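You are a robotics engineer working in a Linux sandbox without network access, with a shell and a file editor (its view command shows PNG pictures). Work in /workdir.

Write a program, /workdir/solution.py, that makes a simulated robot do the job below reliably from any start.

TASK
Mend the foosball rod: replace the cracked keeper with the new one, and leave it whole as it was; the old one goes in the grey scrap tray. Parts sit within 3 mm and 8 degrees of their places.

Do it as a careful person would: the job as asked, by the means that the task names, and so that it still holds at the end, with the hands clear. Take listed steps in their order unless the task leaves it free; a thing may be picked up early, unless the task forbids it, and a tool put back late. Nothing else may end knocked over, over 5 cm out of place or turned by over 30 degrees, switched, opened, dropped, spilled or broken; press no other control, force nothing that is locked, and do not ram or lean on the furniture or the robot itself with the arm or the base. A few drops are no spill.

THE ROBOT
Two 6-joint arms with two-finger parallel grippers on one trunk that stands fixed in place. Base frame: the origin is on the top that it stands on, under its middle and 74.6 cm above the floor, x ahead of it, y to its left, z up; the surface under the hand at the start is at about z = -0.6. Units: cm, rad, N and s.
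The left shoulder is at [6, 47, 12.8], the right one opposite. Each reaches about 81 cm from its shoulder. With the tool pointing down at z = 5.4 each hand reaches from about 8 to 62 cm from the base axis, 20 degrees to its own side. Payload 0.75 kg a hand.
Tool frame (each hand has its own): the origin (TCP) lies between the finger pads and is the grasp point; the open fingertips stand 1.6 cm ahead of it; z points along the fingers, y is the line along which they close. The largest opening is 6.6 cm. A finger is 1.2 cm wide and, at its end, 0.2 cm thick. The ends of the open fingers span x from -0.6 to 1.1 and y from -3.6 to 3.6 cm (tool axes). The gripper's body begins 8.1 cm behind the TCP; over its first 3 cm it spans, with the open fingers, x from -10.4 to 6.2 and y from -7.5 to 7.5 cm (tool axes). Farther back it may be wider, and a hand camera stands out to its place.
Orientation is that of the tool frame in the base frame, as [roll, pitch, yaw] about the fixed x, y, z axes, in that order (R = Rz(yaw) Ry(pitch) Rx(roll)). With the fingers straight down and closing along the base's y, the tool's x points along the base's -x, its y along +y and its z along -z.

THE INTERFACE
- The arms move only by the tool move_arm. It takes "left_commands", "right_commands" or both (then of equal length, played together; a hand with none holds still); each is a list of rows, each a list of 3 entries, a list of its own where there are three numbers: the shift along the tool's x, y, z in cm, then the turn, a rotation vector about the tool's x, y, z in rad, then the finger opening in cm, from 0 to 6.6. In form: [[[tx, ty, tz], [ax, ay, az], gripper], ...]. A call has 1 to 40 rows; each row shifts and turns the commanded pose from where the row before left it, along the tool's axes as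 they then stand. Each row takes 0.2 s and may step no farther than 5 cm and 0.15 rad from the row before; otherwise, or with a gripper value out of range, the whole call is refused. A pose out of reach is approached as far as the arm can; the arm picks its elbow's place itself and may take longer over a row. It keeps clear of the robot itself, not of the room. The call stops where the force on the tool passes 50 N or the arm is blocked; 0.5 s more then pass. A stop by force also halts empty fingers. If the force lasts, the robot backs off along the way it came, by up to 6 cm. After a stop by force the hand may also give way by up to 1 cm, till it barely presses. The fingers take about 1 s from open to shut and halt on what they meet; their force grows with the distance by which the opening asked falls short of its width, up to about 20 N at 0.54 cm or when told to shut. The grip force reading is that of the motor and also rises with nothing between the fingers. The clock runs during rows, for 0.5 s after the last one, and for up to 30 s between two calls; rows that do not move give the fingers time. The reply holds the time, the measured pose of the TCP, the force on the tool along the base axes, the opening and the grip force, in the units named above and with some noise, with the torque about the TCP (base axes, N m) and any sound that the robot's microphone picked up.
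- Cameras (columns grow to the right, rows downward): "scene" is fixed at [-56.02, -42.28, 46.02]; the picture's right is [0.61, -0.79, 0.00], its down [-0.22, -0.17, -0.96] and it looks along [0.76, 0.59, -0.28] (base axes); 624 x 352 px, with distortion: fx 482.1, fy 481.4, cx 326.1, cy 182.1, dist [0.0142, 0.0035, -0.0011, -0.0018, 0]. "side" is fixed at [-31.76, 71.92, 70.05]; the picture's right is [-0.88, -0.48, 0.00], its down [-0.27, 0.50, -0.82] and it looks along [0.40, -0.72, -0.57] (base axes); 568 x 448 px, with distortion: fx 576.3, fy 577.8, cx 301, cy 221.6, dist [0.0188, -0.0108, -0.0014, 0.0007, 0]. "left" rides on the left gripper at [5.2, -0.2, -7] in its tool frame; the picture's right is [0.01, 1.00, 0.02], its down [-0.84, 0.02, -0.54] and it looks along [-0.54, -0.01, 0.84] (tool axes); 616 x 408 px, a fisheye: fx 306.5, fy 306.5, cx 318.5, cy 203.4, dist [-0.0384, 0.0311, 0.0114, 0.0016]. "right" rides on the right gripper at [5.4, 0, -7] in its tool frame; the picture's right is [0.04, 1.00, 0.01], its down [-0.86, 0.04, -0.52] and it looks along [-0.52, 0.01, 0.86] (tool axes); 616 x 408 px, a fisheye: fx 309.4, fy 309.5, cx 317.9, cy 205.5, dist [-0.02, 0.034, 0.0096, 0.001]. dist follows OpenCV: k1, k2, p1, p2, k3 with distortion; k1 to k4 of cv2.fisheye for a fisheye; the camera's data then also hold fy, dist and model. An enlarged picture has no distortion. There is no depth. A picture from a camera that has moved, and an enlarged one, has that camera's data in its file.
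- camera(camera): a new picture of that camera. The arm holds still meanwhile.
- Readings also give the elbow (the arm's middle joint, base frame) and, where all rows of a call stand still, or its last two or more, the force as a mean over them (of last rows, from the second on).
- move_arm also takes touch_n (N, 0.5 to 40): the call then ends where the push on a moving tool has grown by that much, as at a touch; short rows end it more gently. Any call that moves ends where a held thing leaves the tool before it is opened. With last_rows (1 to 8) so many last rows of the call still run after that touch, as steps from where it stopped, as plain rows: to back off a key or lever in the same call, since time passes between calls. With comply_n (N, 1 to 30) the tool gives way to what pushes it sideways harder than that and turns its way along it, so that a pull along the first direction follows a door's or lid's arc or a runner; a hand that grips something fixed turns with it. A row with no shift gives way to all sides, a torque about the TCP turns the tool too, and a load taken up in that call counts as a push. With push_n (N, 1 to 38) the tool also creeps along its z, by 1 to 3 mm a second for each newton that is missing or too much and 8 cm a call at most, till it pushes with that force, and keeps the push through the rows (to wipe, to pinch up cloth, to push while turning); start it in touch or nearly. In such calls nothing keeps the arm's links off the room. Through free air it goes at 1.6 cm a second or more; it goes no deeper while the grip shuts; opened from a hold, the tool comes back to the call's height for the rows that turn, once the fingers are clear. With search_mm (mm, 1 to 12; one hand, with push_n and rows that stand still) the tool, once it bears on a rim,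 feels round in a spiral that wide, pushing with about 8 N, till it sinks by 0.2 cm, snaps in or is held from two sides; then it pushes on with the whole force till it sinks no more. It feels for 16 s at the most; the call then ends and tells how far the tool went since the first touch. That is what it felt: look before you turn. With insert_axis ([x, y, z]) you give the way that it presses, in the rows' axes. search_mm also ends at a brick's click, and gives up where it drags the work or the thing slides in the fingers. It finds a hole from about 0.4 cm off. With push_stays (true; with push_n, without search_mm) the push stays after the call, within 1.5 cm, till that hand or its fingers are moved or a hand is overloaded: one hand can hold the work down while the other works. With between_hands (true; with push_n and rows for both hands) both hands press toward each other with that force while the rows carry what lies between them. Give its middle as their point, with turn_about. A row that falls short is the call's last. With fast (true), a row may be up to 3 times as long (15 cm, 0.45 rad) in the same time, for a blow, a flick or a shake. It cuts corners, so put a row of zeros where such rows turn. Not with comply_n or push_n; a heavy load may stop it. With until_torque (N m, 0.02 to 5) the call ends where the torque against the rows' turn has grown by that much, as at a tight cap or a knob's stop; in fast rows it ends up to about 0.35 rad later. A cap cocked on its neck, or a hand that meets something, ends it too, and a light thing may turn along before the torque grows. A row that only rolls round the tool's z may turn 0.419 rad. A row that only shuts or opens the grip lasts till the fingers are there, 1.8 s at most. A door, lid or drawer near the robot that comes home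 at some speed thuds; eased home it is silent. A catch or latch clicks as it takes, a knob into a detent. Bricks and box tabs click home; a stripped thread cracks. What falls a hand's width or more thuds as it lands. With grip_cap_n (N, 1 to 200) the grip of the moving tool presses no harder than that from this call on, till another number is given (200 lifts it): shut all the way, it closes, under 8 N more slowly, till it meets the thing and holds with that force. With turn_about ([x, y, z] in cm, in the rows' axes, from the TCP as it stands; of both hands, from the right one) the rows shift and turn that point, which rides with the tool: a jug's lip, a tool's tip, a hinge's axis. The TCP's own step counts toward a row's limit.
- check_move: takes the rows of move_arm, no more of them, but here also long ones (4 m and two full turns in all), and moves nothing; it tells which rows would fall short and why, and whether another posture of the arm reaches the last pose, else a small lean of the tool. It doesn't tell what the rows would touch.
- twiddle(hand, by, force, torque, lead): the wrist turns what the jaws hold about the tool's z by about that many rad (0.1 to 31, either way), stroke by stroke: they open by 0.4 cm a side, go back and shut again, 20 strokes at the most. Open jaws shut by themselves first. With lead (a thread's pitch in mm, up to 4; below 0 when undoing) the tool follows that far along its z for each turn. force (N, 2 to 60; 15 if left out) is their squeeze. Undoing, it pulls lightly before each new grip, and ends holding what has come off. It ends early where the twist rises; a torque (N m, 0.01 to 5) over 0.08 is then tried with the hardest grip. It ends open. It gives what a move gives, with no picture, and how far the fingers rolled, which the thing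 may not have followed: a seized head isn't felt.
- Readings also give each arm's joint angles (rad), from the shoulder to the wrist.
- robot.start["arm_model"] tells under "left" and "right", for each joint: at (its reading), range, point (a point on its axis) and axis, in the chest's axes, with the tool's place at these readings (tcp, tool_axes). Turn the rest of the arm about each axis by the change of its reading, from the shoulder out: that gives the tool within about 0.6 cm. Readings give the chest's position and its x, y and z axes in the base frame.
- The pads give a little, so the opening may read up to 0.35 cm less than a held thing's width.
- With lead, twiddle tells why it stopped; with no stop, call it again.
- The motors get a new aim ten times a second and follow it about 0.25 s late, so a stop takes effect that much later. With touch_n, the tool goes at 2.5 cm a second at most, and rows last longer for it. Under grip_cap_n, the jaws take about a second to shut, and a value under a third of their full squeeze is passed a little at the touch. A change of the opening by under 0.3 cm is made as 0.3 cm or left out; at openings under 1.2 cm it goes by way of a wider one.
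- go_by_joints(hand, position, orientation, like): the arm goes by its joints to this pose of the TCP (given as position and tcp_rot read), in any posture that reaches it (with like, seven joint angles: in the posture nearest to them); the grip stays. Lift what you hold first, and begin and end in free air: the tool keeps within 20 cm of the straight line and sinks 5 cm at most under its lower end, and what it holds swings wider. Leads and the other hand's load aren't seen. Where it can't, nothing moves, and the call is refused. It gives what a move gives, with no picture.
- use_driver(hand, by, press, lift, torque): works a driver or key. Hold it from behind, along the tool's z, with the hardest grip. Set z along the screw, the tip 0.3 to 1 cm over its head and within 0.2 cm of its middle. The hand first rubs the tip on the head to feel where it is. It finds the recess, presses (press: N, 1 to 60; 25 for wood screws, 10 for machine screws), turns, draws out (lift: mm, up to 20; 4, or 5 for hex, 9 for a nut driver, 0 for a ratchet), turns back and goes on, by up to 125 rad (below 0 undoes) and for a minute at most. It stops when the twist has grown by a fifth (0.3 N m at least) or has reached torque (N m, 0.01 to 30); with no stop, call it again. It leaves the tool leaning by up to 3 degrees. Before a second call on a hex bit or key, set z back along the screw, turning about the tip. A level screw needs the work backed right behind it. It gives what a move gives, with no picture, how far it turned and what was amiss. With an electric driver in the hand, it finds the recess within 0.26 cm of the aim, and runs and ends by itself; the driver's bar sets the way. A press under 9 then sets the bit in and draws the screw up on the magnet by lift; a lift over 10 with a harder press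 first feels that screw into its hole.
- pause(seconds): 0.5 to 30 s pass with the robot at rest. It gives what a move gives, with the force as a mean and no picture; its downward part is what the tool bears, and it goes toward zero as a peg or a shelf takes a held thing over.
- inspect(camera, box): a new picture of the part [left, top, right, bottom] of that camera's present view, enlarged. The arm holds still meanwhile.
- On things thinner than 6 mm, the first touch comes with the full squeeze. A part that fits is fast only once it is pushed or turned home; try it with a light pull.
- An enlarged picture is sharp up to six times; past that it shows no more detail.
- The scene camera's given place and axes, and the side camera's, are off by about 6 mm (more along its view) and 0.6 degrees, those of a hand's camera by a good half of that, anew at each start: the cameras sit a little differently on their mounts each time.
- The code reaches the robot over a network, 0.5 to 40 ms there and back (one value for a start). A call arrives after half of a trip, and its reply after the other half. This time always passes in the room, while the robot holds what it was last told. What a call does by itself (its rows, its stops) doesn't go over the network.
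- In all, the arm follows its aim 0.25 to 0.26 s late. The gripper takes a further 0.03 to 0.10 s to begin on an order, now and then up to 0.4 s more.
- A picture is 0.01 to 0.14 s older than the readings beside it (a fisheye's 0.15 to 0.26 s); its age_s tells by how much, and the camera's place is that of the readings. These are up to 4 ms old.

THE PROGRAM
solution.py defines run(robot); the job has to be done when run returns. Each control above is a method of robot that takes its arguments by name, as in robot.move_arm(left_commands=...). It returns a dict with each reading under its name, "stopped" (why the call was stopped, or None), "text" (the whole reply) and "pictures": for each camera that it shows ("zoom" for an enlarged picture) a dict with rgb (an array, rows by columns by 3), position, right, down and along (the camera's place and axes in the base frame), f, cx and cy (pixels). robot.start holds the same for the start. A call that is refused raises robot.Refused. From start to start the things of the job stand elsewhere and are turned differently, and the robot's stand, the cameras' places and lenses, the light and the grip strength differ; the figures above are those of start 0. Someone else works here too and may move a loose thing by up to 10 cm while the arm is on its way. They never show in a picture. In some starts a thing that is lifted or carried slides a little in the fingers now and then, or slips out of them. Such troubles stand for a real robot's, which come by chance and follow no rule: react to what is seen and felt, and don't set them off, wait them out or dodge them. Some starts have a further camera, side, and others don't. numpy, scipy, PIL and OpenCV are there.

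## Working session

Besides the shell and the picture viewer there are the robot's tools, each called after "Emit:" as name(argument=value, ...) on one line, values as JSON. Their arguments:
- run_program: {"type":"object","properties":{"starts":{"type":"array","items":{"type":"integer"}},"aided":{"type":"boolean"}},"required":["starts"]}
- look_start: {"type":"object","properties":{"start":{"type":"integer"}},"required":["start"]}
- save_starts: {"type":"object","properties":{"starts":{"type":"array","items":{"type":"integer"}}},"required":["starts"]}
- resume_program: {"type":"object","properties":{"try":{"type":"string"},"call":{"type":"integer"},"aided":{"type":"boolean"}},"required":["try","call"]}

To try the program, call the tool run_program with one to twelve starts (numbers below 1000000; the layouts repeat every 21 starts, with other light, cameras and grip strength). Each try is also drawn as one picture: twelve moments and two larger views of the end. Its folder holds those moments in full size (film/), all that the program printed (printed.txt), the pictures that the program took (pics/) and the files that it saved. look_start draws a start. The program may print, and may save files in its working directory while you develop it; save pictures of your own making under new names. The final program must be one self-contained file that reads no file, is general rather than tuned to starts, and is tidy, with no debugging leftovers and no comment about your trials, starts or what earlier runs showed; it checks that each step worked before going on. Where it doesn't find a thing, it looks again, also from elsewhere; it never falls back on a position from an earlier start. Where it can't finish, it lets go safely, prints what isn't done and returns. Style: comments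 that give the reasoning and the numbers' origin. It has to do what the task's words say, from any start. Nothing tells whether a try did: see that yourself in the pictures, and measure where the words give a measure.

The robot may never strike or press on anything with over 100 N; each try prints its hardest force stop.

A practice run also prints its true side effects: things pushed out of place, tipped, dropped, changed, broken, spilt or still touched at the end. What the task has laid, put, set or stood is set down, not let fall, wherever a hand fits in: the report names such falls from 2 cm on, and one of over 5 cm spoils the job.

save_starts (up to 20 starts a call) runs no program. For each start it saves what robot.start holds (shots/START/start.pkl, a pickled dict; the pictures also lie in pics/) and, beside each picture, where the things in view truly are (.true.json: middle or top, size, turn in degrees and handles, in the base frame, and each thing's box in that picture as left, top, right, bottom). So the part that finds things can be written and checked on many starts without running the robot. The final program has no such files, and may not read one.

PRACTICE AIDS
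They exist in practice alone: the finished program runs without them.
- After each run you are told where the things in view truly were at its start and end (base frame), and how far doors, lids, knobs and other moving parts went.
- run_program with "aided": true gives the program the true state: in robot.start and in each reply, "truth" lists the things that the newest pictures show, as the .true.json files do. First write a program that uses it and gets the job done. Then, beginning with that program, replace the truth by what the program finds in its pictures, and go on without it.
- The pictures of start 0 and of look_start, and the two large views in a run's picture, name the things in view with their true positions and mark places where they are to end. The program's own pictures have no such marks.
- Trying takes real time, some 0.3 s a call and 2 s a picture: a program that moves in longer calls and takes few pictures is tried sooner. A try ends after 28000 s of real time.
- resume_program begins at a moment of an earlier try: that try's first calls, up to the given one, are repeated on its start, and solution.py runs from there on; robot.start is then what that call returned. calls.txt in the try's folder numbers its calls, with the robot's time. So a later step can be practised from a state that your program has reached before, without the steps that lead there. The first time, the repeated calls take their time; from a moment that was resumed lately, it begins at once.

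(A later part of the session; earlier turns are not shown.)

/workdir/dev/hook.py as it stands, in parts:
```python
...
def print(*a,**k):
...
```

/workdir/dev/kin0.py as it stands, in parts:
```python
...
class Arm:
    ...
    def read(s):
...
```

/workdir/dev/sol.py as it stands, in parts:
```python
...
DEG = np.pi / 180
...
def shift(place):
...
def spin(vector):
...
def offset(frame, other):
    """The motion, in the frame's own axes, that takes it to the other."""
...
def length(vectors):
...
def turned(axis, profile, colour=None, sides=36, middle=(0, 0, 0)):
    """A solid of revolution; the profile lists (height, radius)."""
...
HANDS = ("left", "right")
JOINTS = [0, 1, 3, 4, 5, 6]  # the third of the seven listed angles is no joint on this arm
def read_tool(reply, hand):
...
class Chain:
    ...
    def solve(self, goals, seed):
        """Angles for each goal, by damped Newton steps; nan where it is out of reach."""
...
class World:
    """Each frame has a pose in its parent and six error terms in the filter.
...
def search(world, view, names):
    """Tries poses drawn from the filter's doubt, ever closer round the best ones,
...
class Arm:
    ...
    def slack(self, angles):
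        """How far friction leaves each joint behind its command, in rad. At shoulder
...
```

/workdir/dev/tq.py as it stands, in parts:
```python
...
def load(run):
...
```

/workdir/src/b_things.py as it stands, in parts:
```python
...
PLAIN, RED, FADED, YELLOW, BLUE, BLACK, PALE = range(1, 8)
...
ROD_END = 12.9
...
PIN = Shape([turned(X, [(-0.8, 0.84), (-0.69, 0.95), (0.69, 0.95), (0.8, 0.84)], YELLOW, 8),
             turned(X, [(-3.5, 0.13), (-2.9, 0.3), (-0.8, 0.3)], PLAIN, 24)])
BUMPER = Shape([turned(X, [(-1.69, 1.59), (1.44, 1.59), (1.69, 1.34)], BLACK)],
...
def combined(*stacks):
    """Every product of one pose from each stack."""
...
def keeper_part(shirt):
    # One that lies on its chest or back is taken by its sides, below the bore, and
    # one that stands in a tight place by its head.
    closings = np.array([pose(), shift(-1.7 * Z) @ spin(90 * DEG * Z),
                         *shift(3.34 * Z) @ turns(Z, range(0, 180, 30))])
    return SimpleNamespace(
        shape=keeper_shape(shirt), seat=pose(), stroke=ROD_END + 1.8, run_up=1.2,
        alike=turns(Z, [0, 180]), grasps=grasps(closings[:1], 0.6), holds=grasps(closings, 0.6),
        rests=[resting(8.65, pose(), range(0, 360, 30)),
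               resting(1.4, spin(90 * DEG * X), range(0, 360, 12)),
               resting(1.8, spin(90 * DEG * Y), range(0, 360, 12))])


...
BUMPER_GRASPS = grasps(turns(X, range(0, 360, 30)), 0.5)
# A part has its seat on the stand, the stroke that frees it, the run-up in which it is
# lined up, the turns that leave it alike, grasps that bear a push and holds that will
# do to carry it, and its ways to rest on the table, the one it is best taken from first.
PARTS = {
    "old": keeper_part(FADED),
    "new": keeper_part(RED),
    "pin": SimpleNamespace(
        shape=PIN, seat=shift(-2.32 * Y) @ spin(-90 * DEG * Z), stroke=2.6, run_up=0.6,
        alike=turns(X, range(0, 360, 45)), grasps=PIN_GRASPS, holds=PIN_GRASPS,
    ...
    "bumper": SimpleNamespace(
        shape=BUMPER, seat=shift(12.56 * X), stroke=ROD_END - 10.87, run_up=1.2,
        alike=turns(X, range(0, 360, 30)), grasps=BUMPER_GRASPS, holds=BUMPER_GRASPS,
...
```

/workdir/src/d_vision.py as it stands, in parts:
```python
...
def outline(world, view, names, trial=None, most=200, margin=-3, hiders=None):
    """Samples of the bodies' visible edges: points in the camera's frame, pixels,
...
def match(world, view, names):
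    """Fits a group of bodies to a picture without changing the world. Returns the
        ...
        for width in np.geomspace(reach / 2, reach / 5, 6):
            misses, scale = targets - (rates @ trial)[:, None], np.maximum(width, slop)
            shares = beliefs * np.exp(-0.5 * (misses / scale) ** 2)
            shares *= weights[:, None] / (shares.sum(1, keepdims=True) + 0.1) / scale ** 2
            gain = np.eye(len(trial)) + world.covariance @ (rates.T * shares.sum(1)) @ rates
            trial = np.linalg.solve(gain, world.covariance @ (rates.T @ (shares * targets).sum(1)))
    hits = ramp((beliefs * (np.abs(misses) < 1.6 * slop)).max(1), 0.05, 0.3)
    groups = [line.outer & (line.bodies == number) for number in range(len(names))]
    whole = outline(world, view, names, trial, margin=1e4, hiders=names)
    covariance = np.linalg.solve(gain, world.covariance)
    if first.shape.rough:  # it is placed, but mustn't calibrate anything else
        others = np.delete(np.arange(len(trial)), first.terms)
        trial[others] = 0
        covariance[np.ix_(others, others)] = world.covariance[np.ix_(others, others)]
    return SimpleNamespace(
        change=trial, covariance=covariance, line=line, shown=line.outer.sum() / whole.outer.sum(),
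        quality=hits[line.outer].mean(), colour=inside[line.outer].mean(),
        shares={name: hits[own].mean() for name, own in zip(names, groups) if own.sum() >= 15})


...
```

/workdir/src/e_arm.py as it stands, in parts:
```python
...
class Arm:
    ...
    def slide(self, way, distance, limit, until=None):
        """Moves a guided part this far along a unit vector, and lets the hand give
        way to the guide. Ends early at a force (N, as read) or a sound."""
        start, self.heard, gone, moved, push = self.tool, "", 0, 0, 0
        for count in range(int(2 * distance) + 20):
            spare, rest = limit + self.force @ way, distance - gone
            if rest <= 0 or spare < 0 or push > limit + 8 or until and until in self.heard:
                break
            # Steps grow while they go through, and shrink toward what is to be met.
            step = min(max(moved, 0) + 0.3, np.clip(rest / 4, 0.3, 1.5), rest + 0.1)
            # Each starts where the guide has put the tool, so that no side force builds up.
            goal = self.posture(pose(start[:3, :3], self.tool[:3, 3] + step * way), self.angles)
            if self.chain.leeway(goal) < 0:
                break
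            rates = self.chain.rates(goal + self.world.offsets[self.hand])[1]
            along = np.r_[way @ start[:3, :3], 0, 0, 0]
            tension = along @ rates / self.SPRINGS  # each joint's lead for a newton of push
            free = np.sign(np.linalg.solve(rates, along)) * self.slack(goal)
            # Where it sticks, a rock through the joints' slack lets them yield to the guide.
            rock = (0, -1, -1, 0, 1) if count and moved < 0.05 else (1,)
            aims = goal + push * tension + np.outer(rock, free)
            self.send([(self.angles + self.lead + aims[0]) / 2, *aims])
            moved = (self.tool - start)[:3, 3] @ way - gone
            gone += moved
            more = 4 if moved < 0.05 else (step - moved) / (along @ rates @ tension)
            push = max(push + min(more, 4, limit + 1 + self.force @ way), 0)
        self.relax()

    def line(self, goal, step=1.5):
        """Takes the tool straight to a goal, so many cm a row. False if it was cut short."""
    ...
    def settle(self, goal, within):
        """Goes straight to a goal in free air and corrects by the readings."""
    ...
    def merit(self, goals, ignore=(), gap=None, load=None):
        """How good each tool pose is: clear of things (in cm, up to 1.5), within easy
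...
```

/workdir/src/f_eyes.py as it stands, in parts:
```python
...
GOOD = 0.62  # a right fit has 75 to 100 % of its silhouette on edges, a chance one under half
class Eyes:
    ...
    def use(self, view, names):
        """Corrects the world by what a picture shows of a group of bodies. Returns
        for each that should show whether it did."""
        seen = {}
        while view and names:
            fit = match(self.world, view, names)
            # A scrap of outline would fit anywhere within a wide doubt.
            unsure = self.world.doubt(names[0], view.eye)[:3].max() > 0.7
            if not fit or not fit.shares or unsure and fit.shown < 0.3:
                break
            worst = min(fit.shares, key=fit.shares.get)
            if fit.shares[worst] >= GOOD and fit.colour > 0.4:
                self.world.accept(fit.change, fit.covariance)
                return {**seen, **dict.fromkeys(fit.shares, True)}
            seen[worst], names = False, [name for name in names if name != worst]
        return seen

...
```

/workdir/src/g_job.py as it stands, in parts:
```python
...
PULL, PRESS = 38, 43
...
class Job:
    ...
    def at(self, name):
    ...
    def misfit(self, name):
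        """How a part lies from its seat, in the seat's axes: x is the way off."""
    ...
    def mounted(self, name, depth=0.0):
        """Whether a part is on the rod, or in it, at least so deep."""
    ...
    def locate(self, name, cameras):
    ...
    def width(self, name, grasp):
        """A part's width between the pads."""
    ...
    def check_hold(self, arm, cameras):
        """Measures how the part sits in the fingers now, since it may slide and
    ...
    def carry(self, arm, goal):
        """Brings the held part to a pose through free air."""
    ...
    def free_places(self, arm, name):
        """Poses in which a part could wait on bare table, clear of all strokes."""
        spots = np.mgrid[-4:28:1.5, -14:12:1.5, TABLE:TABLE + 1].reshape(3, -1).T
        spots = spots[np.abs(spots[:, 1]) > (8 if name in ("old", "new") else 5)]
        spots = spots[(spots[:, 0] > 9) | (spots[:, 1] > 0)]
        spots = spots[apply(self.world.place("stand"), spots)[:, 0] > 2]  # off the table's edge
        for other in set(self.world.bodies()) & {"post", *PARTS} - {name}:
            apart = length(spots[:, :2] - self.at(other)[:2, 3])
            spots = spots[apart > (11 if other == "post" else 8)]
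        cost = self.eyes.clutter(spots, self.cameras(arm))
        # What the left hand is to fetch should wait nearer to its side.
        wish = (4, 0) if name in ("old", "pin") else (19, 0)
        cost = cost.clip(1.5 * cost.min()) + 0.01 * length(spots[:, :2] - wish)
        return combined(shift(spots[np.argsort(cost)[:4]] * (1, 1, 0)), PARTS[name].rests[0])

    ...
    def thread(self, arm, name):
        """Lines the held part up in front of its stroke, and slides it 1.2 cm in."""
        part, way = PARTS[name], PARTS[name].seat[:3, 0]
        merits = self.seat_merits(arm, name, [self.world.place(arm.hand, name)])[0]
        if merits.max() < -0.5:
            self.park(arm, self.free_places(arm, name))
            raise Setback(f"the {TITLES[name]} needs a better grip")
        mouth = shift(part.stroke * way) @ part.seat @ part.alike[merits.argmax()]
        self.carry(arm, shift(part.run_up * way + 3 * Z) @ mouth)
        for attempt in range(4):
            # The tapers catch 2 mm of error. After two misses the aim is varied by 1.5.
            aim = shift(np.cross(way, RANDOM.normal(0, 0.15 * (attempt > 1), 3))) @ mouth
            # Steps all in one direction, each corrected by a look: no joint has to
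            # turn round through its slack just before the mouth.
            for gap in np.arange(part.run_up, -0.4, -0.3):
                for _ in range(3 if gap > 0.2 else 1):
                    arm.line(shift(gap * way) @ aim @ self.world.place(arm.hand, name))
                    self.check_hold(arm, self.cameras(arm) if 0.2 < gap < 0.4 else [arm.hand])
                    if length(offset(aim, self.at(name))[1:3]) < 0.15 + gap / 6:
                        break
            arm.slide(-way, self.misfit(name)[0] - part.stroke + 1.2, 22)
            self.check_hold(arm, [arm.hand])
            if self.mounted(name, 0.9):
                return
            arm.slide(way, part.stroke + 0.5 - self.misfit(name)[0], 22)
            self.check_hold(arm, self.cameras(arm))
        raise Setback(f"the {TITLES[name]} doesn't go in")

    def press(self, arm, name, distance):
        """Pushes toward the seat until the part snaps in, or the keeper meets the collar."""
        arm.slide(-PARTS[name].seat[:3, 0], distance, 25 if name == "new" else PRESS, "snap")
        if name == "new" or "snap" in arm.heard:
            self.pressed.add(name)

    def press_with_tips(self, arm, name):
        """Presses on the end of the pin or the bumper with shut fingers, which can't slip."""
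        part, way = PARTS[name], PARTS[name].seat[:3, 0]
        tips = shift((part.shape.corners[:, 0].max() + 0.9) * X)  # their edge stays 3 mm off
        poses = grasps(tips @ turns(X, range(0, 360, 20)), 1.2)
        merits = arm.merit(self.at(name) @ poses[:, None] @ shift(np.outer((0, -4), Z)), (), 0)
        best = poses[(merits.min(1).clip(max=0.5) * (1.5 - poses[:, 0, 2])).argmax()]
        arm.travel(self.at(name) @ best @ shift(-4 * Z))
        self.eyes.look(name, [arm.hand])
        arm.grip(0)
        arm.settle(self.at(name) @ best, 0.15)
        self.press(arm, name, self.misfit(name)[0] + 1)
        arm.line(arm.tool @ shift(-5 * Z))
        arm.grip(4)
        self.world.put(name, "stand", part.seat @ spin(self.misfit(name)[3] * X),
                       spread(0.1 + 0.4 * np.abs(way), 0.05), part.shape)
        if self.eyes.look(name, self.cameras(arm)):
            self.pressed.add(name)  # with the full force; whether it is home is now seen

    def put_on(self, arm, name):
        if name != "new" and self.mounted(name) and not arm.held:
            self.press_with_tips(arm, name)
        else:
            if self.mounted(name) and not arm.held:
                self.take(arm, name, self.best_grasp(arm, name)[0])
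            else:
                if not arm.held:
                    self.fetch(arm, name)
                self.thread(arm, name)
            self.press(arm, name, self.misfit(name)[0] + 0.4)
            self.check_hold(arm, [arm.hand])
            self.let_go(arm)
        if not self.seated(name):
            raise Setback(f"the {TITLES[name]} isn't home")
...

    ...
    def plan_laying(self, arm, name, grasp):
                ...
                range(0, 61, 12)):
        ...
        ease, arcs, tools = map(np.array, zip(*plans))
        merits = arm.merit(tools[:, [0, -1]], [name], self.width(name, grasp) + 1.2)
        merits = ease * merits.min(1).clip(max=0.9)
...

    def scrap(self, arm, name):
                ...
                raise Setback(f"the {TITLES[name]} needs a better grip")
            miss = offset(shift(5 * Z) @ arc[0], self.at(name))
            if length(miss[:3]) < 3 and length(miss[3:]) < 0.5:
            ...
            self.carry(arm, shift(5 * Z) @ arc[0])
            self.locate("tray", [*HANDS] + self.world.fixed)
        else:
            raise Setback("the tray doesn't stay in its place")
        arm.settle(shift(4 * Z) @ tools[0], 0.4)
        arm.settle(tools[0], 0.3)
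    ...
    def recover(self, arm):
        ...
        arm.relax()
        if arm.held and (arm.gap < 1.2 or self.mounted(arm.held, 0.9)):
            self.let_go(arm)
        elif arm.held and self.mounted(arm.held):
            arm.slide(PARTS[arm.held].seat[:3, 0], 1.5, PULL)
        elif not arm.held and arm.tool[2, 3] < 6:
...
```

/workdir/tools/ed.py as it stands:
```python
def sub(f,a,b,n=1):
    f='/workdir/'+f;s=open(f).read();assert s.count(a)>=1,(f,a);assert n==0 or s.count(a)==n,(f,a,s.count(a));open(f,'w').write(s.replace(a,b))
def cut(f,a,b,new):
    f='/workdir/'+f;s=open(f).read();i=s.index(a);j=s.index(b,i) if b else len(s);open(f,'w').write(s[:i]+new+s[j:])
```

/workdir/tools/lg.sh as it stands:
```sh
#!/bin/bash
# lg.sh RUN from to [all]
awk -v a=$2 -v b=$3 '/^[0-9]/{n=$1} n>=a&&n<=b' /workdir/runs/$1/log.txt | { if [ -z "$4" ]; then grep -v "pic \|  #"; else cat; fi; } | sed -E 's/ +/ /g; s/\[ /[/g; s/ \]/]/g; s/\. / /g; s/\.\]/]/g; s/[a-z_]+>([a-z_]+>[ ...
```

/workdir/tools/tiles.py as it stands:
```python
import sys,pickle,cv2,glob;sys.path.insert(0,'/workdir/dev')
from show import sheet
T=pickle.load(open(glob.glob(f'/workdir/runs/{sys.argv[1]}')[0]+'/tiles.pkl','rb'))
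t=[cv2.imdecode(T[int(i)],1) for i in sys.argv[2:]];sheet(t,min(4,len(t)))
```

```bash
cd /workdir && tools/lg.sh 015_start5 285 296 all; echo; tools/lg.sh 015_start9 246 256 all; tools/lg.sh 015_start9 335 343 all
```

```text
285 pic scene put_on>let_go
 #300 sc stand73 c76 n 80 d [-0 0 -0] [-0 0 -0] s 0.03
 #301 sc new94 c83 n 82 d [0.02 0.01 -0.07] [-0 0.2 -0] s 0.09
286 pic side put_on>let_go
 #302 si stand71 c64 n 90 d [0 -0 0] [-0 -0 0] s 0.06
 #303 si new94 c86 n 107 d [0 -0 -0.01] [-0 -0 -0] s 0.07
 => let_go new [-0.05 -0.02 -0.02 1.43 -0.2 -0.02]
287 t303 r retire>travel 18 p [22.32 9.81 14.59] F [-6 1 3] g 4.26 0.1
288 pic left thread>carry>check_hold>remeasure
 #304 le stand86 c90 n 21 d [0.01 0 0.01] [0 -0 0] s 0.07
 #305 le pin73 c16 n 113 d [0.01 0.08 -0.01] [-0.4 0.7 0] s 1.01
289 pic left thread>carry>check_hold>remeasure
 #306 le stand90 c90 n 21 d [0.01 0 0] [0 -0 0] s 0.06
 #307 le pin64 c17 n 113 d [0.01 0.08 -0.01] [-0.4 0.3 0.7] s 1.23
 => check_hold pin [-5.25 -36.08 13.16 -12.59 -23.04 66.59] hand [0.45 -0.08 0.93] x [-0.99 -0 -0.17]
290 t310 l thread>carry>travel 29 p [-0.4 -5.79 3.18] F [1 1 4] g 1.64 26.2
291 pic left thread>carry>check_hold>remeasure
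 #308 le stand97 new86 c69 n 87 d [-0 0.01 -0] [-0.1 0.1 -0] s 0.05
 #309 le pin79 c16 n 113 d [-0 0.07 0.03] [-0.5 -0 0.6] s 1.23
292 pic scene thread>carry>check_hold>remeasure
 #310 sc stand77 new97 c80 n 109 d [-0 0 -0] [0 0 -0] s 0.03
 #311 sc pin85 c24 n 41 d [-0.08 0 -0.01] [1.2 -0.6 1.4] s 1.23
293 pic side thread>carry>check_hold>remeasure
 #312 si stand38 new93 c70 n 164 d [-0.01 0.01 -0.01] [0 0 -0] s 0.05
 #313 si new94 c84 n 115 d [0 -0 0] [-0 -0 -0] s 0.06
 #314 si pin80 c19 n 47 d [-0.07 0 -0.02] [0.3 -2.5 1.8] s 1.23
294 pic left thread>carry>check_hold>remeasure
 #315 le stand97 new89 c67 n 93 d [-0 0 -0.01] [-0.1 0 0] s 0.04
 #316 le pin80 c16 n 113 d [0 0.07 0.03] [-0.6 0 0.6] s 1.42
295 pic scene thread>carry>check_hold>remeasure
 #317 sc stand80 new92 c77 n 102 d [-0 0 -0] [0 0 -0] s 0.03
 #318 sc pin77 c23 n 43 d [-0.09 -0 -0.03] [-0.1 -1.2 1.3] s 1.42
296 pic side thread>carry>check_hold>remeasure
 #319 si stand40 new93 c73 n 151 d [-0.01 0.01 -0.01] [0 0 -0] s 0.05
 #320 si new92 c83 n 102 d [-0 -0 -0] [-0 -0 -0] s 0.06
 #321 si pin73 c21 n 48 d [-0.06 -0 -0.02] [-0.2 -0.2 1.9] s 1.42
 => check_hold pin [2.89 -0.16 2.36 -0.99 0.64 0.34] hand [0.45 -0.08 0.93] x [-0.99 -0 -0.17]
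!! 296 Setback: the lock pin isn't where the hand should have it.

246 t282 r press>slide 5 p [13.03 0.06 0.42] F [16 -1 1] g 2.75 20.8
247 t284 r press>slide 5 p [12.88 0.05 0.43] F [21 -2 3] g 2.75 21.6
248 t285 r press>slide 5 p [12.78 0.05 0.44] F [27 -3 5] g 2.75 21.3
249 t287 r press>slide>relax 7 p [12.71 0.05 0.45] F [14 -2 -2] g 2.75 21.2
250 pic right check_hold>remeasure
 #282 ri stand71 c68 n 64 d [0 -0.01 -0] [-0 -0 0] s 0.03
 #283 ri new91 c40 n 133 d [0 -0 0.01] [-0.1 -0.2 -0] s 0.1
251 pic right check_hold>remeasure
 #284 ri stand71 c68 n 64 d [0 -0 0] [-0 -0 -0] s 0.03
 #285 ri new90 c41 n 132 d [0.01 -0 0.01] [-0 -0.2 -0] s 0.71
 => check_hold new [12.85 0.05 0.02 -0.63 3.97 0] hand [0.15 0 0.41] x [0.99 0 0.1]
252 t290 r let_go>grip 5 p [12.71 0.05 0.45] F [-1 0 1] g 4.25 0.1
253 t293 r put_on>let_go 14 p [12.13 0.02 7.13] F [-1 0 -5] g 4.25 0.1
254 pic right put_on>let_go
 #286 ri stand82 c84 n 98 d [0 -0.01 -0] [-0 -0 0] s 0.04
 #287 ri new88 c73 n 79 d [0.02 0.01 -0.04] [-0.2 -0.6 0] s 0.25
255 pic scene put_on>let_go
 #288 sc stand85 c73 n 72 d [-0 0 -0] [-0 0 0] s 0.04
 #289 sc new93 c85 n 95 d [-0 -0.01 0.03] [-0.3 0.1 0.1] s 0.08
256 pic side put_on>let_go
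 #290 si stand100 c100 n 15 d [-0 -0 0] [0 0 0] s 0.03
 #291 si new97 c94 n 117 d [0.01 -0 0.01] [-0.1 -0.1 -0] s 0.04
 => let_go new [12.87 0.05 0.01 -1.17 3.34 0.15]
!! 256 Setback: the new keeper isn't home.
335 pic side fetch>locate>stayed
 #346 si bumper77 c95 n 68 d [0 0.01 0] [-0 -0.1 0] s 0.04
 => stayed bumper [13.43 -6.83 -8.36 1.52 -0.31 -0.95]
336 t410 r fetch>take>grip 5 p [24.4 1.01 15.22] F [2 -1 -2] g 4.75 0.1
337 t414 r fetch>take>travel 15 p [24.37 -7.12 -0.85] F [-0 1 4] g 4.75 0.1
338 pic right fetch>take>stayed
 #347 ri bumper96 c99 n 138 d [-0.09 0.02 -0.01] [-0 0 0.5] s 0.31
339 pic scene fetch>take>stayed
 #348 sc bumper100 c100 n 32 d [0.06 -0.01 -0.01] [0 -0 0] s 0.06
340 pic side fetch>take>stayed
 #349 si bumper79 c95 n 66 d [0.02 -0 0.01] [-0.1 -0.1 -0.2] s 0.04
 => stayed bumper [13.42 -6.82 -8.36 1.45 -0.39 -0.56]
341 pic right fetch>take>stayed
 #350 ri bumper96 c99 n 138 d [-0 0 -0.01] [-0 0 0.1] s 0.3
 => stayed bumper [13.42 -6.82 -8.37 1.43 -0.37 -0.43]
342 t416 r fetch>take>settle 8 p [25.01 -7.09 -4.39] F [-1 -1 4] g 4.75 0.0
343 pic right fetch>take>stayed
 #351 ri bumper0 c0 n 134 d [0.48 0.16 -0.01] [0 0 0.8] s 0.3
 => stayed bumper [13.42 -6.82 -8.37 1.43 -0.37 -0.43]
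!! 343 Setback: the bumper doesn't show where it was.
```

```bash
cd /workdir && python3 tools/tiles.py 015_start5 305 309 311 314 && cp pics/m.png /tmp/a.png && python3 tools/tiles.py 015_start9 283 291 350 351 && python3 -c "
import cv2,numpy as np
a=cv2.imread('/tmp/a.png');b=cv2.imread('pics/m.png');print(a.shape,b.shape);cv2.imwrite('pics/m.png',np.vstack([a,b]))"; tools/lg.sh 015_start9 222 249
```

```text
(300, 1200, 3) (300, 1200, 3)
 => check_hold new [15.85 -0.08 0.07 -0.24 0.48 0.09] hand [0.05 -0 0.45] x [1 0 0]
223 t262 r put_on>thread 6 p [15.77 0.07 0.16] F [8 -1 -2] g 2.75 21.3
 => check_hold new [15.81 0.06 -0.31 -0.1 -0.73 -0.34] hand [0.06 -0 0.45] x [1 0 0]
225 t264 r put_on>thread 6 p [15.56 -0.02 0.32] F [-1 1 -5] g 2.75 20.9
 => check_hold new [15.58 -0.01 -0.13 0.04 -0.45 -0] hand [0.06 -0 0.45] x [1 0 0.01]
227 t266 r put_on>thread 6 p [15.16 -0.07 0.47] F [-2 1 -4] g 2.75 21.3
 => check_hold new [15.21 -0.05 0.05 -0.05 0.29 0.19] hand [0.05 -0 0.45] x [1 0 0]
229 t268 r put_on>thread 6 p [15.08 -0.07 0.69] F [6 -1 -1] g 2.75 21.7
 => check_hold new [15.12 -0.06 0.2 -0.12 0.12 0.04] hand [0.05 0 0.46] x [1 -0 0]
233 t270 r put_on>thread 6 p [14.99 0.14 0.54] F [6 -1 0] g 2.75 20.7
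 => check_hold new [15.02 0.12 0.03 0.35 0.13 0.03] hand [0.05 0 0.47] x [1 -0 0]
237 t272 r put_on>thread 6 p [14.71 -0.08 0.4] F [8 -1 -2] g 2.75 20.9
 => check_hold new [14.76 -0.09 -0.07 -0.2 0.1 -0.25] hand [0.05 0 0.45] x [1 0 0]
239 t274 r put_on>thread 6 p [14.56 -0.04 0.5] F [13 -2 1] g 2.75 20.9
 => check_hold new [14.6 -0.03 0 0.14 -0.46 0.18] hand [0.06 0 0.45] x [1 0 0.01]
241 t276 r thread>slide 5 p [14.09 -0.03 0.4] F [9 -1 -1] g 2.75 20.6
242 t277 r thread>slide 5 p [13.54 0.05 0.37] F [8 -1 -2] g 2.75 21.7
243 t278 r thread>slide 5 p [13.17 0.06 0.4] F [13 -2 2] g 2.75 21.2
244 t280 r thread>slide>relax 7 p [13.17 0.06 0.4] F [8 -2 0] g 2.75 21.2
 => check_hold new [13.33 0.06 -0.03 -0.13 5.4 0.12] hand [0.15 0 0.42] x [0.99 0 0.11]
246 t282 r press>slide 5 p [13.03 0.06 0.42] F [16 -1 1] g 2.75 20.8
247 t284 r press>slide 5 p [12.88 0.05 0.43] F [21 -2 3] g 2.75 21.6
248 t285 r press>slide 5 p [12.78 0.05 0.44] F [27 -3 5] g 2.75 21.3
249 t287 r press>slide>relax 7 p [12.71 0.05 0.45] F [14 -2 -2] g 2.75 21.2
```

View /workdir/pics/m.png

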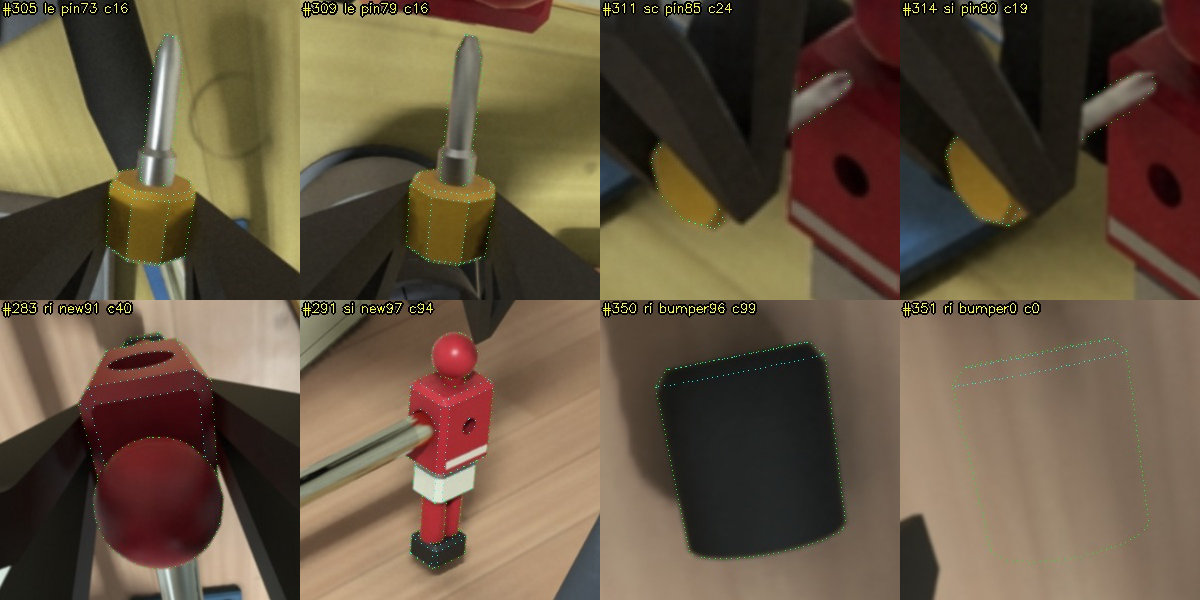

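```bash
cd /workdir && cat > dev/y5.py <<'EOF'
from sol import *
import pickle,re
np.set_printoptions(precision=2,suppress=True,linewidth=200)
for run in ('015_start9','015_start5','015_start12','015_start10','014_start4'):
    start,R=pickle.load(open(f'/workdir/runs/{run}/replies.pkl','rb'));w=World(start)
    L={int(l.split()[0]):l for l in open(f'/workdir/runs/{run}/log.txt') if l[0].isdigit()}
    for h in HANDS:
        arm=Arm(None,w,h);q0=None;D=[]
        for i,(k,a,o) in enumerate(R):
            if k!='move_arm' or h+'_commands' not in a: continue
            q=arm.chain.solve(read_tool(o,h),np.array(o[h+'_joint angles'])[JOINTS])
            tool,rates=arm.chain.rates(q);load=np.array([o[h+'_mean force'] if h+'_mean force' in o else o[h+'_wrist_force'],100*np.array(o[h+'_wrist_torque'])])
            lead=-(load@tool[:3,:3]).ravel()@rates/arm.SPRINGS
            if q0 is not None and re.search('(settle|lift|let_go) ',L[i+1]):
                D.append(np.where(abs(q-q0)>0.02,[lead*np.sign(q-q0)/arm.slack(q),np.sign(q-q0)],np.nan))
            q0=q
        D=np.array(D);import warnings;warnings.simplefilter('ignore')
        print(run,h[0],'+',np.nanmean(np.where(D[:,1]>0,D[:,0],np.nan),0),'-',np.nanmean(np.where(D[:,1]<0,D[:,0],np.nan),0),'sd',np.nanstd(D[:,0],0))
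print([k for k in o if 'right' in k])
EOF
cd dev && OMP_NUM_THREADS=1 python3 y5.py
```

```text
015_start9 l + [-0.13  0.3    nan -0.79 -0.33   nan] - [-0.44  1.25  0.87   nan  2.26 -0.21] sd [0.54 0.58 0.   0.18 2.12 0.5 ]
015_start9 r + [ 0.94  0.79  0.88 -0.01  1.41 -0.07] - [ 0.33  1.15  0.94 -0.47 -0.51 -1.81] sd [0.32 0.41 0.28 0.5  2.81 1.43]
015_start5 l + [-5.39  0.16  0.83 -0.26 -0.4  -0.47] - [ 0.4   0.64  0.92 -0.47  0.22 -0.42] sd [2.89 0.55 0.15 0.57 3.41 0.95]
015_start5 r + [ 0.76  0.67  0.94 -0.04 -0.08 -1.1 ] - [  nan  1.29  1.23 -0.14  0.19 -1.04] sd [0.   0.41 0.3  0.16 1.09 0.57]
015_start12 l + [ nan 0.82  nan  nan 0.71  nan] - [  nan  1.16  0.81   nan -0.53   nan] sd [ nan 0.21 0.    nan 0.97  nan]
015_start12 r + [ 0.61  0.75  1.17 -0.5   0.08 -0.65] - [ 0.94  0.97  1.32  0.2  -0.62  0.04] sd [0.24 0.48 0.31 0.6  3.57 0.76]
015_start10 l + [  nan  0.05  1.27  0.44 -0.93   nan] - [ nan 0.81 0.85  nan 2.73 0.17] sd [ nan 0.67 0.21 0.   2.33 0.  ]
015_start10 r + [0.45 0.82 0.94 0.12 1.79 0.03] - [ 0.11  0.87  0.88 -0.33 -1.98 -0.78] sd [0.55 0.43 0.31 0.35 3.69 0.89]
014_start4 l + [-2.54  0.54  0.85 -0.32  2.6  -1.57] - [ 1.31  0.54  0.71  0.02  1.11 -0.89] sd [2.61 0.36 0.16 1.16 1.95 1.08]
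014_start4 r + [  nan  0.74  0.72  0.13  0.76 -1.03] - [ 0.77  0.97  0.81  0.11 -0.74 -0.59] sd [0.1  0.28 0.16 0.19 1.59 0.84]
[]
```

```bash
cd /workdir && cat > /tmp/e8.py <<'EOF'
import sys;sys.path.insert(0,'/workdir/tools')
from ed import *
f='src/b_things.py'
sub(f,'''             turned(X, [(-3.5, 0.13), (-2.9, 0.3), (-0.8, 0.3)], PLAIN, 24)])''','''             turned(X, [(-1.3, 0.39), (-0.8, 0.39)], PLAIN, 24),
             turned(X, [(-3.5, 0.13), (-2.9, 0.3), (-0.8, 0.3)], PLAIN, 24)])''')
sub(f,'stroke=ROD_END + 1.8, run_up=1.2,','stroke=ROD_END + 1.8, run_up=1.2, bite=3.0,')
sub(f,'''shape=PIN, seat=shift(-2.32 * Y) @ spin(-90 * DEG * Z), stroke=2.6, run_up=0.6,''','''shape=PIN, seat=shift(-2.32 * Y) @ spin(-90 * DEG * Z), stroke=2.6, run_up=0.6, bite=1.7,''')
sub(f,'stroke=ROD_END - 10.87, run_up=1.2,','stroke=ROD_END - 10.87, run_up=1.2, bite=1.5,')
cut(f,'# A part has its seat','PARTS = {','''# A part has its seat on the stand, the stroke that frees it, the run-up in which it is
# lined up, the bite from which on it stays by itself, the turns that leave it alike,
# grasps that bear a push and holds that will do to carry it, and its ways to rest on
# the table, the one it is best taken from first.
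''')
f='src/d_vision.py'
sub(f,'colour=inside[line.outer].mean(),','colour=(inside[tinted].sum() + 1) / (tinted.sum() + 2),')
sub(f,'    whole = outline(','    tinted = line.outer & (line.colours != PLAIN)\n    whole = outline(')
sub('src/f_eyes.py','fit.shares[worst] >= GOOD and fit.colour > 0.4','fit.shares[worst] >= GOOD and fit.colour > 0.25')
f='src/e_arm.py'
cut(f,'        start, self.heard, gone, moved, push','            spare, rest','''        start, self.heard, gone, moved, push, stuck = self.tool, "", 0, 0, 0, False
        for _ in range(int(2 * distance) + 20):
''')
sub(f,'if count and moved < 0.05 else (1,)','if stuck else (1,)')
sub(f,'''            gone += moved
            more = 4 if moved < 0.05 else''','''            gone, stuck = gone + moved, moved < 0.4 * step
            more = 4 if stuck else''')
f='src/g_job.py'
sub(f,'''            arm.slide(-way, self.misfit(name)[0] - part.stroke + 1.2, 22)
            self.check_hold(arm, [arm.hand])
            if self.mounted(name, 0.9):
                return
''','''            # Till it is seen to have entered, the push stays too light to shift it in the fingers.
            for limit in 20, 34:
                arm.slide(-way, self.misfit(name)[0] - part.stroke + part.bite + 0.2, limit)
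                self.check_hold(arm, [arm.hand])
                if self.mounted(name, part.bite):
                    return
                if not self.mounted(name, 0.7):
                    break
''')
sub(f,'and slides it 1.2 cm in.','and slides it in till it bites.')
sub(f,'''25 if name == "new" else PRESS, "snap")
        if name == "new" or "snap" in arm.heard:''','''30 if name == "new" else PRESS, "snap")
        if name == "new" or "snap" in arm.heard:''')
sub(f,'arm.slide(-way, self.misfit(name)[0] - part.stroke + part.bite + 0.2, limit)','self.press(arm, name, self.misfit(name)[0] - part.stroke + part.bite + 0.2, limit)')
cut(f,'    def press(self','    def press_with_tips','''    def press(self, arm, name, distance, limit=PRESS):
        """Pushes a part toward its seat, and listens for it to snap in."""
        arm.slide(-PARTS[name].seat[:3, 0], distance, limit, "snap")
        if "snap" in arm.heard:
            self.pressed.add(name)

''')
sub(f,'''            self.press(arm, name, self.misfit(name)[0] + 0.4)
''','''            if name == "new":  # it only rests against the collar
                self.press(arm, name, self.misfit(name)[0] + 0.3, 28)
                self.pressed.add(name)
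            elif name not in self.pressed:
                self.press(arm, name, self.misfit(name)[0] + 0.4)
''')
sub(f,'self.mounted(arm.held, 0.9))','self.mounted(arm.held, PARTS[arm.held].bite))')
sub(f,'arm.slide(PARTS[arm.held].seat[:3, 0], 1.5, PULL)','arm.slide(PARTS[arm.held].seat[:3, 0], PARTS[arm.held].bite + 0.3, PULL)')
sub(f,'''        merits = arm.merit(tools[:, [0, -1]], [name], self.width(name, grasp) + 1.2)''','''        stations = tools[:, [0, 0, -1]] @ shift(np.outer((-6, 0, 0), Z))
        merits = arm.merit(stations, [name], self.width(name, grasp) + 1.2)''')
cut(f,'            miss = offset(shift(5 * Z) @ arc[0]','            self.locate("tray", [*HANDS]','''            above = shift(-6 * tools[0, :3, 2]) @ arc[0]
            miss = offset(above, self.at(name))
            if length(miss[:3]) < 2 and length(miss[3:]) < 0.3:
                break
            self.carry(arm, above)
''')
sub(f,'arm.settle(shift(4 * Z) @ tools[0], 0.4)','arm.settle(tools[0] @ shift(-5 * Z), 0.4)')
sub(f,'''        return combined(shift(spots[np.argsort(cost)[:4]] * (1, 1, 0)), PARTS[name].rests[0])''','''        chosen = []
        for spot in spots[np.argsort(cost)][np.sort(cost) < cost.min() + 0.25]:
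            if all(length(spot - other) > 2.5 for other in chosen):
                chosen.append(spot)
        return combined(shift(np.array(chosen[:6]) * (1, 1, 0)), PARTS[name].rests[0])''')
EOF
python3 /tmp/e8.py && python3 tools/build.py hook && cat > tools/res.py <<'EOF'
# res.py RUNPREFIX : forces and rejected looks per run
import sys,glob,re,numpy as np
for D in sorted(glob.glob(f'/workdir/runs/{sys.argv[1]}*')):
    L=open(D+'/log.txt').read().split('\n');F={};rej=[];cur=''
    for l in L:
        m=re.match(r'(\d+) t\d+ (\w) (\S+) \d+ p.*F \[(.*?)\] g (\S+) (\S+)',l)
        if m:
            f=np.linalg.norm([float(x) for x in m[4].split()]);s=m[3].split('>');k=m[2]+':'+(s[-2] if s[-1] in('slide','settle','travel','relax','grip') and len(s)>1 else s[-1])+f'{float(m[5]):.1f}'
            if f>24: F[k]=max(F.get(k,0),int(f))
    print(D.split('/')[-1],L[-2],F)
EOF
python3 tools/res.py 015
```

```text
015_start10 cpu 39.749897874 {'r:press2.7': 27}
015_start12 cpu 35.968516705 {'r:press2.8': 25, 'r:press3.1': 27}
015_start5 cpu 54.593781385 {'r:press2.8': 26}
015_start9 cpu 45.149450594 {'r:press2.8': 27}
```

Emit:
run_program(starts=[5,1,11,3,19,8])

```text
start 5: the program ran to its end; ended at 434 s after 382 calls; force stops 0; side effects: none; picture: runs/016_start5/film.png
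truly, at the start (base frame, cm): new keeper middle [19.1, -16.0, 6.3], turned 85.0 degrees; yellow lock pin middle [11.1, -1.9, 9.8], turned -102.0 degrees; black end bumper middle [9.4, -14.4, 9.8], turned 78.0 degrees; cracked keeper middle [12.0, -2.1, 7.6], turned -102.0 degrees; grey scrap tray top [1.9, 18.6, 0.1], turned -121.0 degrees; leaflet middle [39.4, -4.8, 13.0], turned -115.0 degrees; grey scrap tray middle [1.9, 18.6, 1.5], turned -121.0 degrees
truly, at the end (base frame, cm): 
The rod is mended.

start 1: the program ran to its end; ended at 476 s after 382 calls; force stops 0; side effects: none; picture: runs/016_start1/film.png
truly, at the start (base frame, cm): 
truly, at the end (base frame, cm): 
The rod is mended.

start 11: the program ran to its end; ended at 520 s after 454 calls; force stops 0; side effects: none; picture: runs/016_start11/film.png
truly, at the start (base frame, cm): 
truly, at the end (base frame, cm): 
The rod is mended.

start 3: the program ran to its end; ended at 438 s after 373 calls; force stops 0; side effects: none; picture: runs/016_start3/film.png
truly, at the start (base frame, cm): new keeper middle [17.3, -14.1, 6.5], turned 101.0 degrees; yellow lock pin middle [13.6, 0.1, 9.9], turned -100.0 degrees; black end bumper middle [12.4, -12.4, 9.9], turned 80.0 degrees; cracked keeper middle [14.6, 0.0, 7.8], turned -100.0 degrees; grey scrap tray top [0.8, 19.6, 0.4], turned -96.0 degrees; leaflet middle [37.3, -9.9, 13.2], turned -93.0 degrees; grey scrap tray middle [0.8, 19.6, 1.8], turned -96.0 degrees; figure holder middle [-1.7, -10.6, 1.6], turned -108.0 degrees
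truly, at the end (base frame, cm): new keeper middle [14.6, 0.0, 7.8], turned 80.0 degrees; yellow lock pin middle [13.7, 0.1, 9.9], turned -100.0 degrees; black end bumper middle [12.4, -12.4, 9.9], turned 170.0 degrees; cracked keeper middle [1.1, 18.6, 2.2], turned -106.0 degrees; grey scrap tray top [0.8, 20.1, 0.4], turned -95.0 degrees; leaflet middle [37.3, -9.9, 13.2], turned -93.0 degrees; figure holder middle [-1.7, -10.6, 1.6], turned -108.0 degrees; grey scrap tray middle [0.8, 20.1, 1.8], turned -95.0 degrees
The rod is mended.

start 19: the program ran to its end; ended at 449 s after 382 calls; force stops 0; side effects: none; picture: runs/016_start19/film.png
truly, at the start (base frame, cm): new keeper middle [8.8, -20.1, 5.7], turned -81.0 degrees; yellow lock pin middle [15.6, -5.8, 9.2], turned -100.0 degrees; black end bumper middle [14.3, -18.3, 9.2], turned 80.0 degrees; cracked keeper middle [16.5, -5.9, 7.1], turned -100.0 degrees; grey scrap tray top [4.0, 14.8, -0.5], turned -98.0 degrees; leaflet middle [43.0, 1.8, 12.4], turned -80.0 degrees; grey scrap tray middle [4.0, 14.8, 0.8], turned -98.0 degrees
truly, at the end (base frame, cm): new keeper middle [16.5, -5.9, 7.1], turned -100.0 degrees; yellow lock pin middle [15.6, -5.8, 9.2], turned -99.0 degrees; black end bumper middle [14.3, -18.3, 9.2], turned -10.0 degrees; cracked keeper middle [4.5, 15.9, 1.3], turned -95.0 degrees; grey scrap tray top [4.5, 16.8, -0.5], turned -95.0 degrees; figure holder middle [-3.6, -17.5, 0.9], turned -127.0 degrees; grey scrap tray middle [4.5, 16.8, 0.8], turned -95.0 degrees; leaflet middle [43.0, 1.8, 12.4], turned -80.0 degrees
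Setback: the hand met something.
Setback: a place is out of reach.
The rod is mended.

start 8: the program ran to its end; ended at 522 s after 437 calls; force stops 0; side effects: none; picture: runs/016_start8/film.png
truly, at the start (base frame, cm): new keeper middle [-0.3, -19.8, 6.2], turned 76.0 degrees; yellow lock pin middle [10.0, -0.9, 9.6], turned -104.0 degrees; black end bumper middle [7.8, -13.3, 9.6], turned 76.0 degrees; cracked keeper middle [10.9, -1.1, 7.5], turned -104.0 degrees; grey scrap tray top [-0.4, 20.3, 0.0], turned -94.0 degrees; leaflet middle [32.0, -9.0, 12.9], turned -88.0 degrees; grey scrap tray middle [-0.4, 20.3, 1.5], turned -94.0 degrees
truly, at the end (base frame, cm): new keeper middle [10.9, -1.1, 7.5], turned 76.0 degrees; yellow lock pin middle [9.9, -0.9, 9.7], turned -104.0 degrees; black end bumper middle [7.8, -13.3, 9.6], turned 166.0 degrees; cracked keeper middle [-0.2, 20.1, 1.8], turned 91.0 degrees; grey scrap tray top [-0.4, 20.3, 0.0], turned -94.0 degrees; leaflet middle [32.0, -9.0, 12.9], turned -88.0 degrees; grey scrap tray middle [-0.4, 20.3, 1.5], turned -94.0 degrees; figure holder middle [-8.8, -12.1, 1.3], turned -126.0 degrees
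Setback: there is no place to put the bumper down.
Setback: the hand met something.
Setback: the hand met something.
The rod is mended.
```

```bash
cd /workdir && ls && wc -l src/*.py && ls runs | tail -20 && cat tools/lg.sh && cat tools/build.py
```

```text
dev
old
pics
runs
shots
solution.py
src
start0
tools
  171 src/a_geom.py
  127 src/b_things.py
  179 src/c_world.py
  235 src/d_vision.py
  241 src/e_arm.py
  125 src/f_eyes.py
  585 src/g_job.py
 1663 total
009_start15
010_start15
011_start15
012_start12
013_start12
013_start15
013_start4
014_start12
014_start20
014_start4
015_start10
015_start12
015_start5
015_start9
016_start1
016_start11
016_start19
016_start3
016_start5
016_start8
#!/bin/bash
# lg.sh RUN from to [all]
awk -v a=$2 -v b=$3 '/^[0-9]/{n=$1} n>=a&&n<=b' /workdir/runs/$1/log.txt | { if [ -z "$4" ]; then grep -v "pic \|  #"; else cat; fi; } | sed -E 's/ +/ /g; s/\[ /[/g; s/ \]/]/g; s/\. / /g; s/\.\]/]/g; s/[a-z_]+>([a-z_]+>[a-z_]+)/\1/; s/[a-z_]+>([a-z_]+>[a-z_]+)/\1/' | cut -c1-${W:-150}
import glob,sys
def source(): return '\n\n\n'.join(open(f).read().strip('\n') for f in sorted(glob.glob('/workdir/src/[a-z]_*.py')))+'\n'
if __name__=='__main__':
    s=source();open('/workdir/dev/sol.py','w').write(s)
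    if len(sys.argv)>1:
        if sys.argv[1]!='final': s+=''.join('\n\n'+open(f'/workdir/dev/{a}.py').read() for a in sys.argv[1:])
        open('/workdir/solution.py','w').write(s)
```

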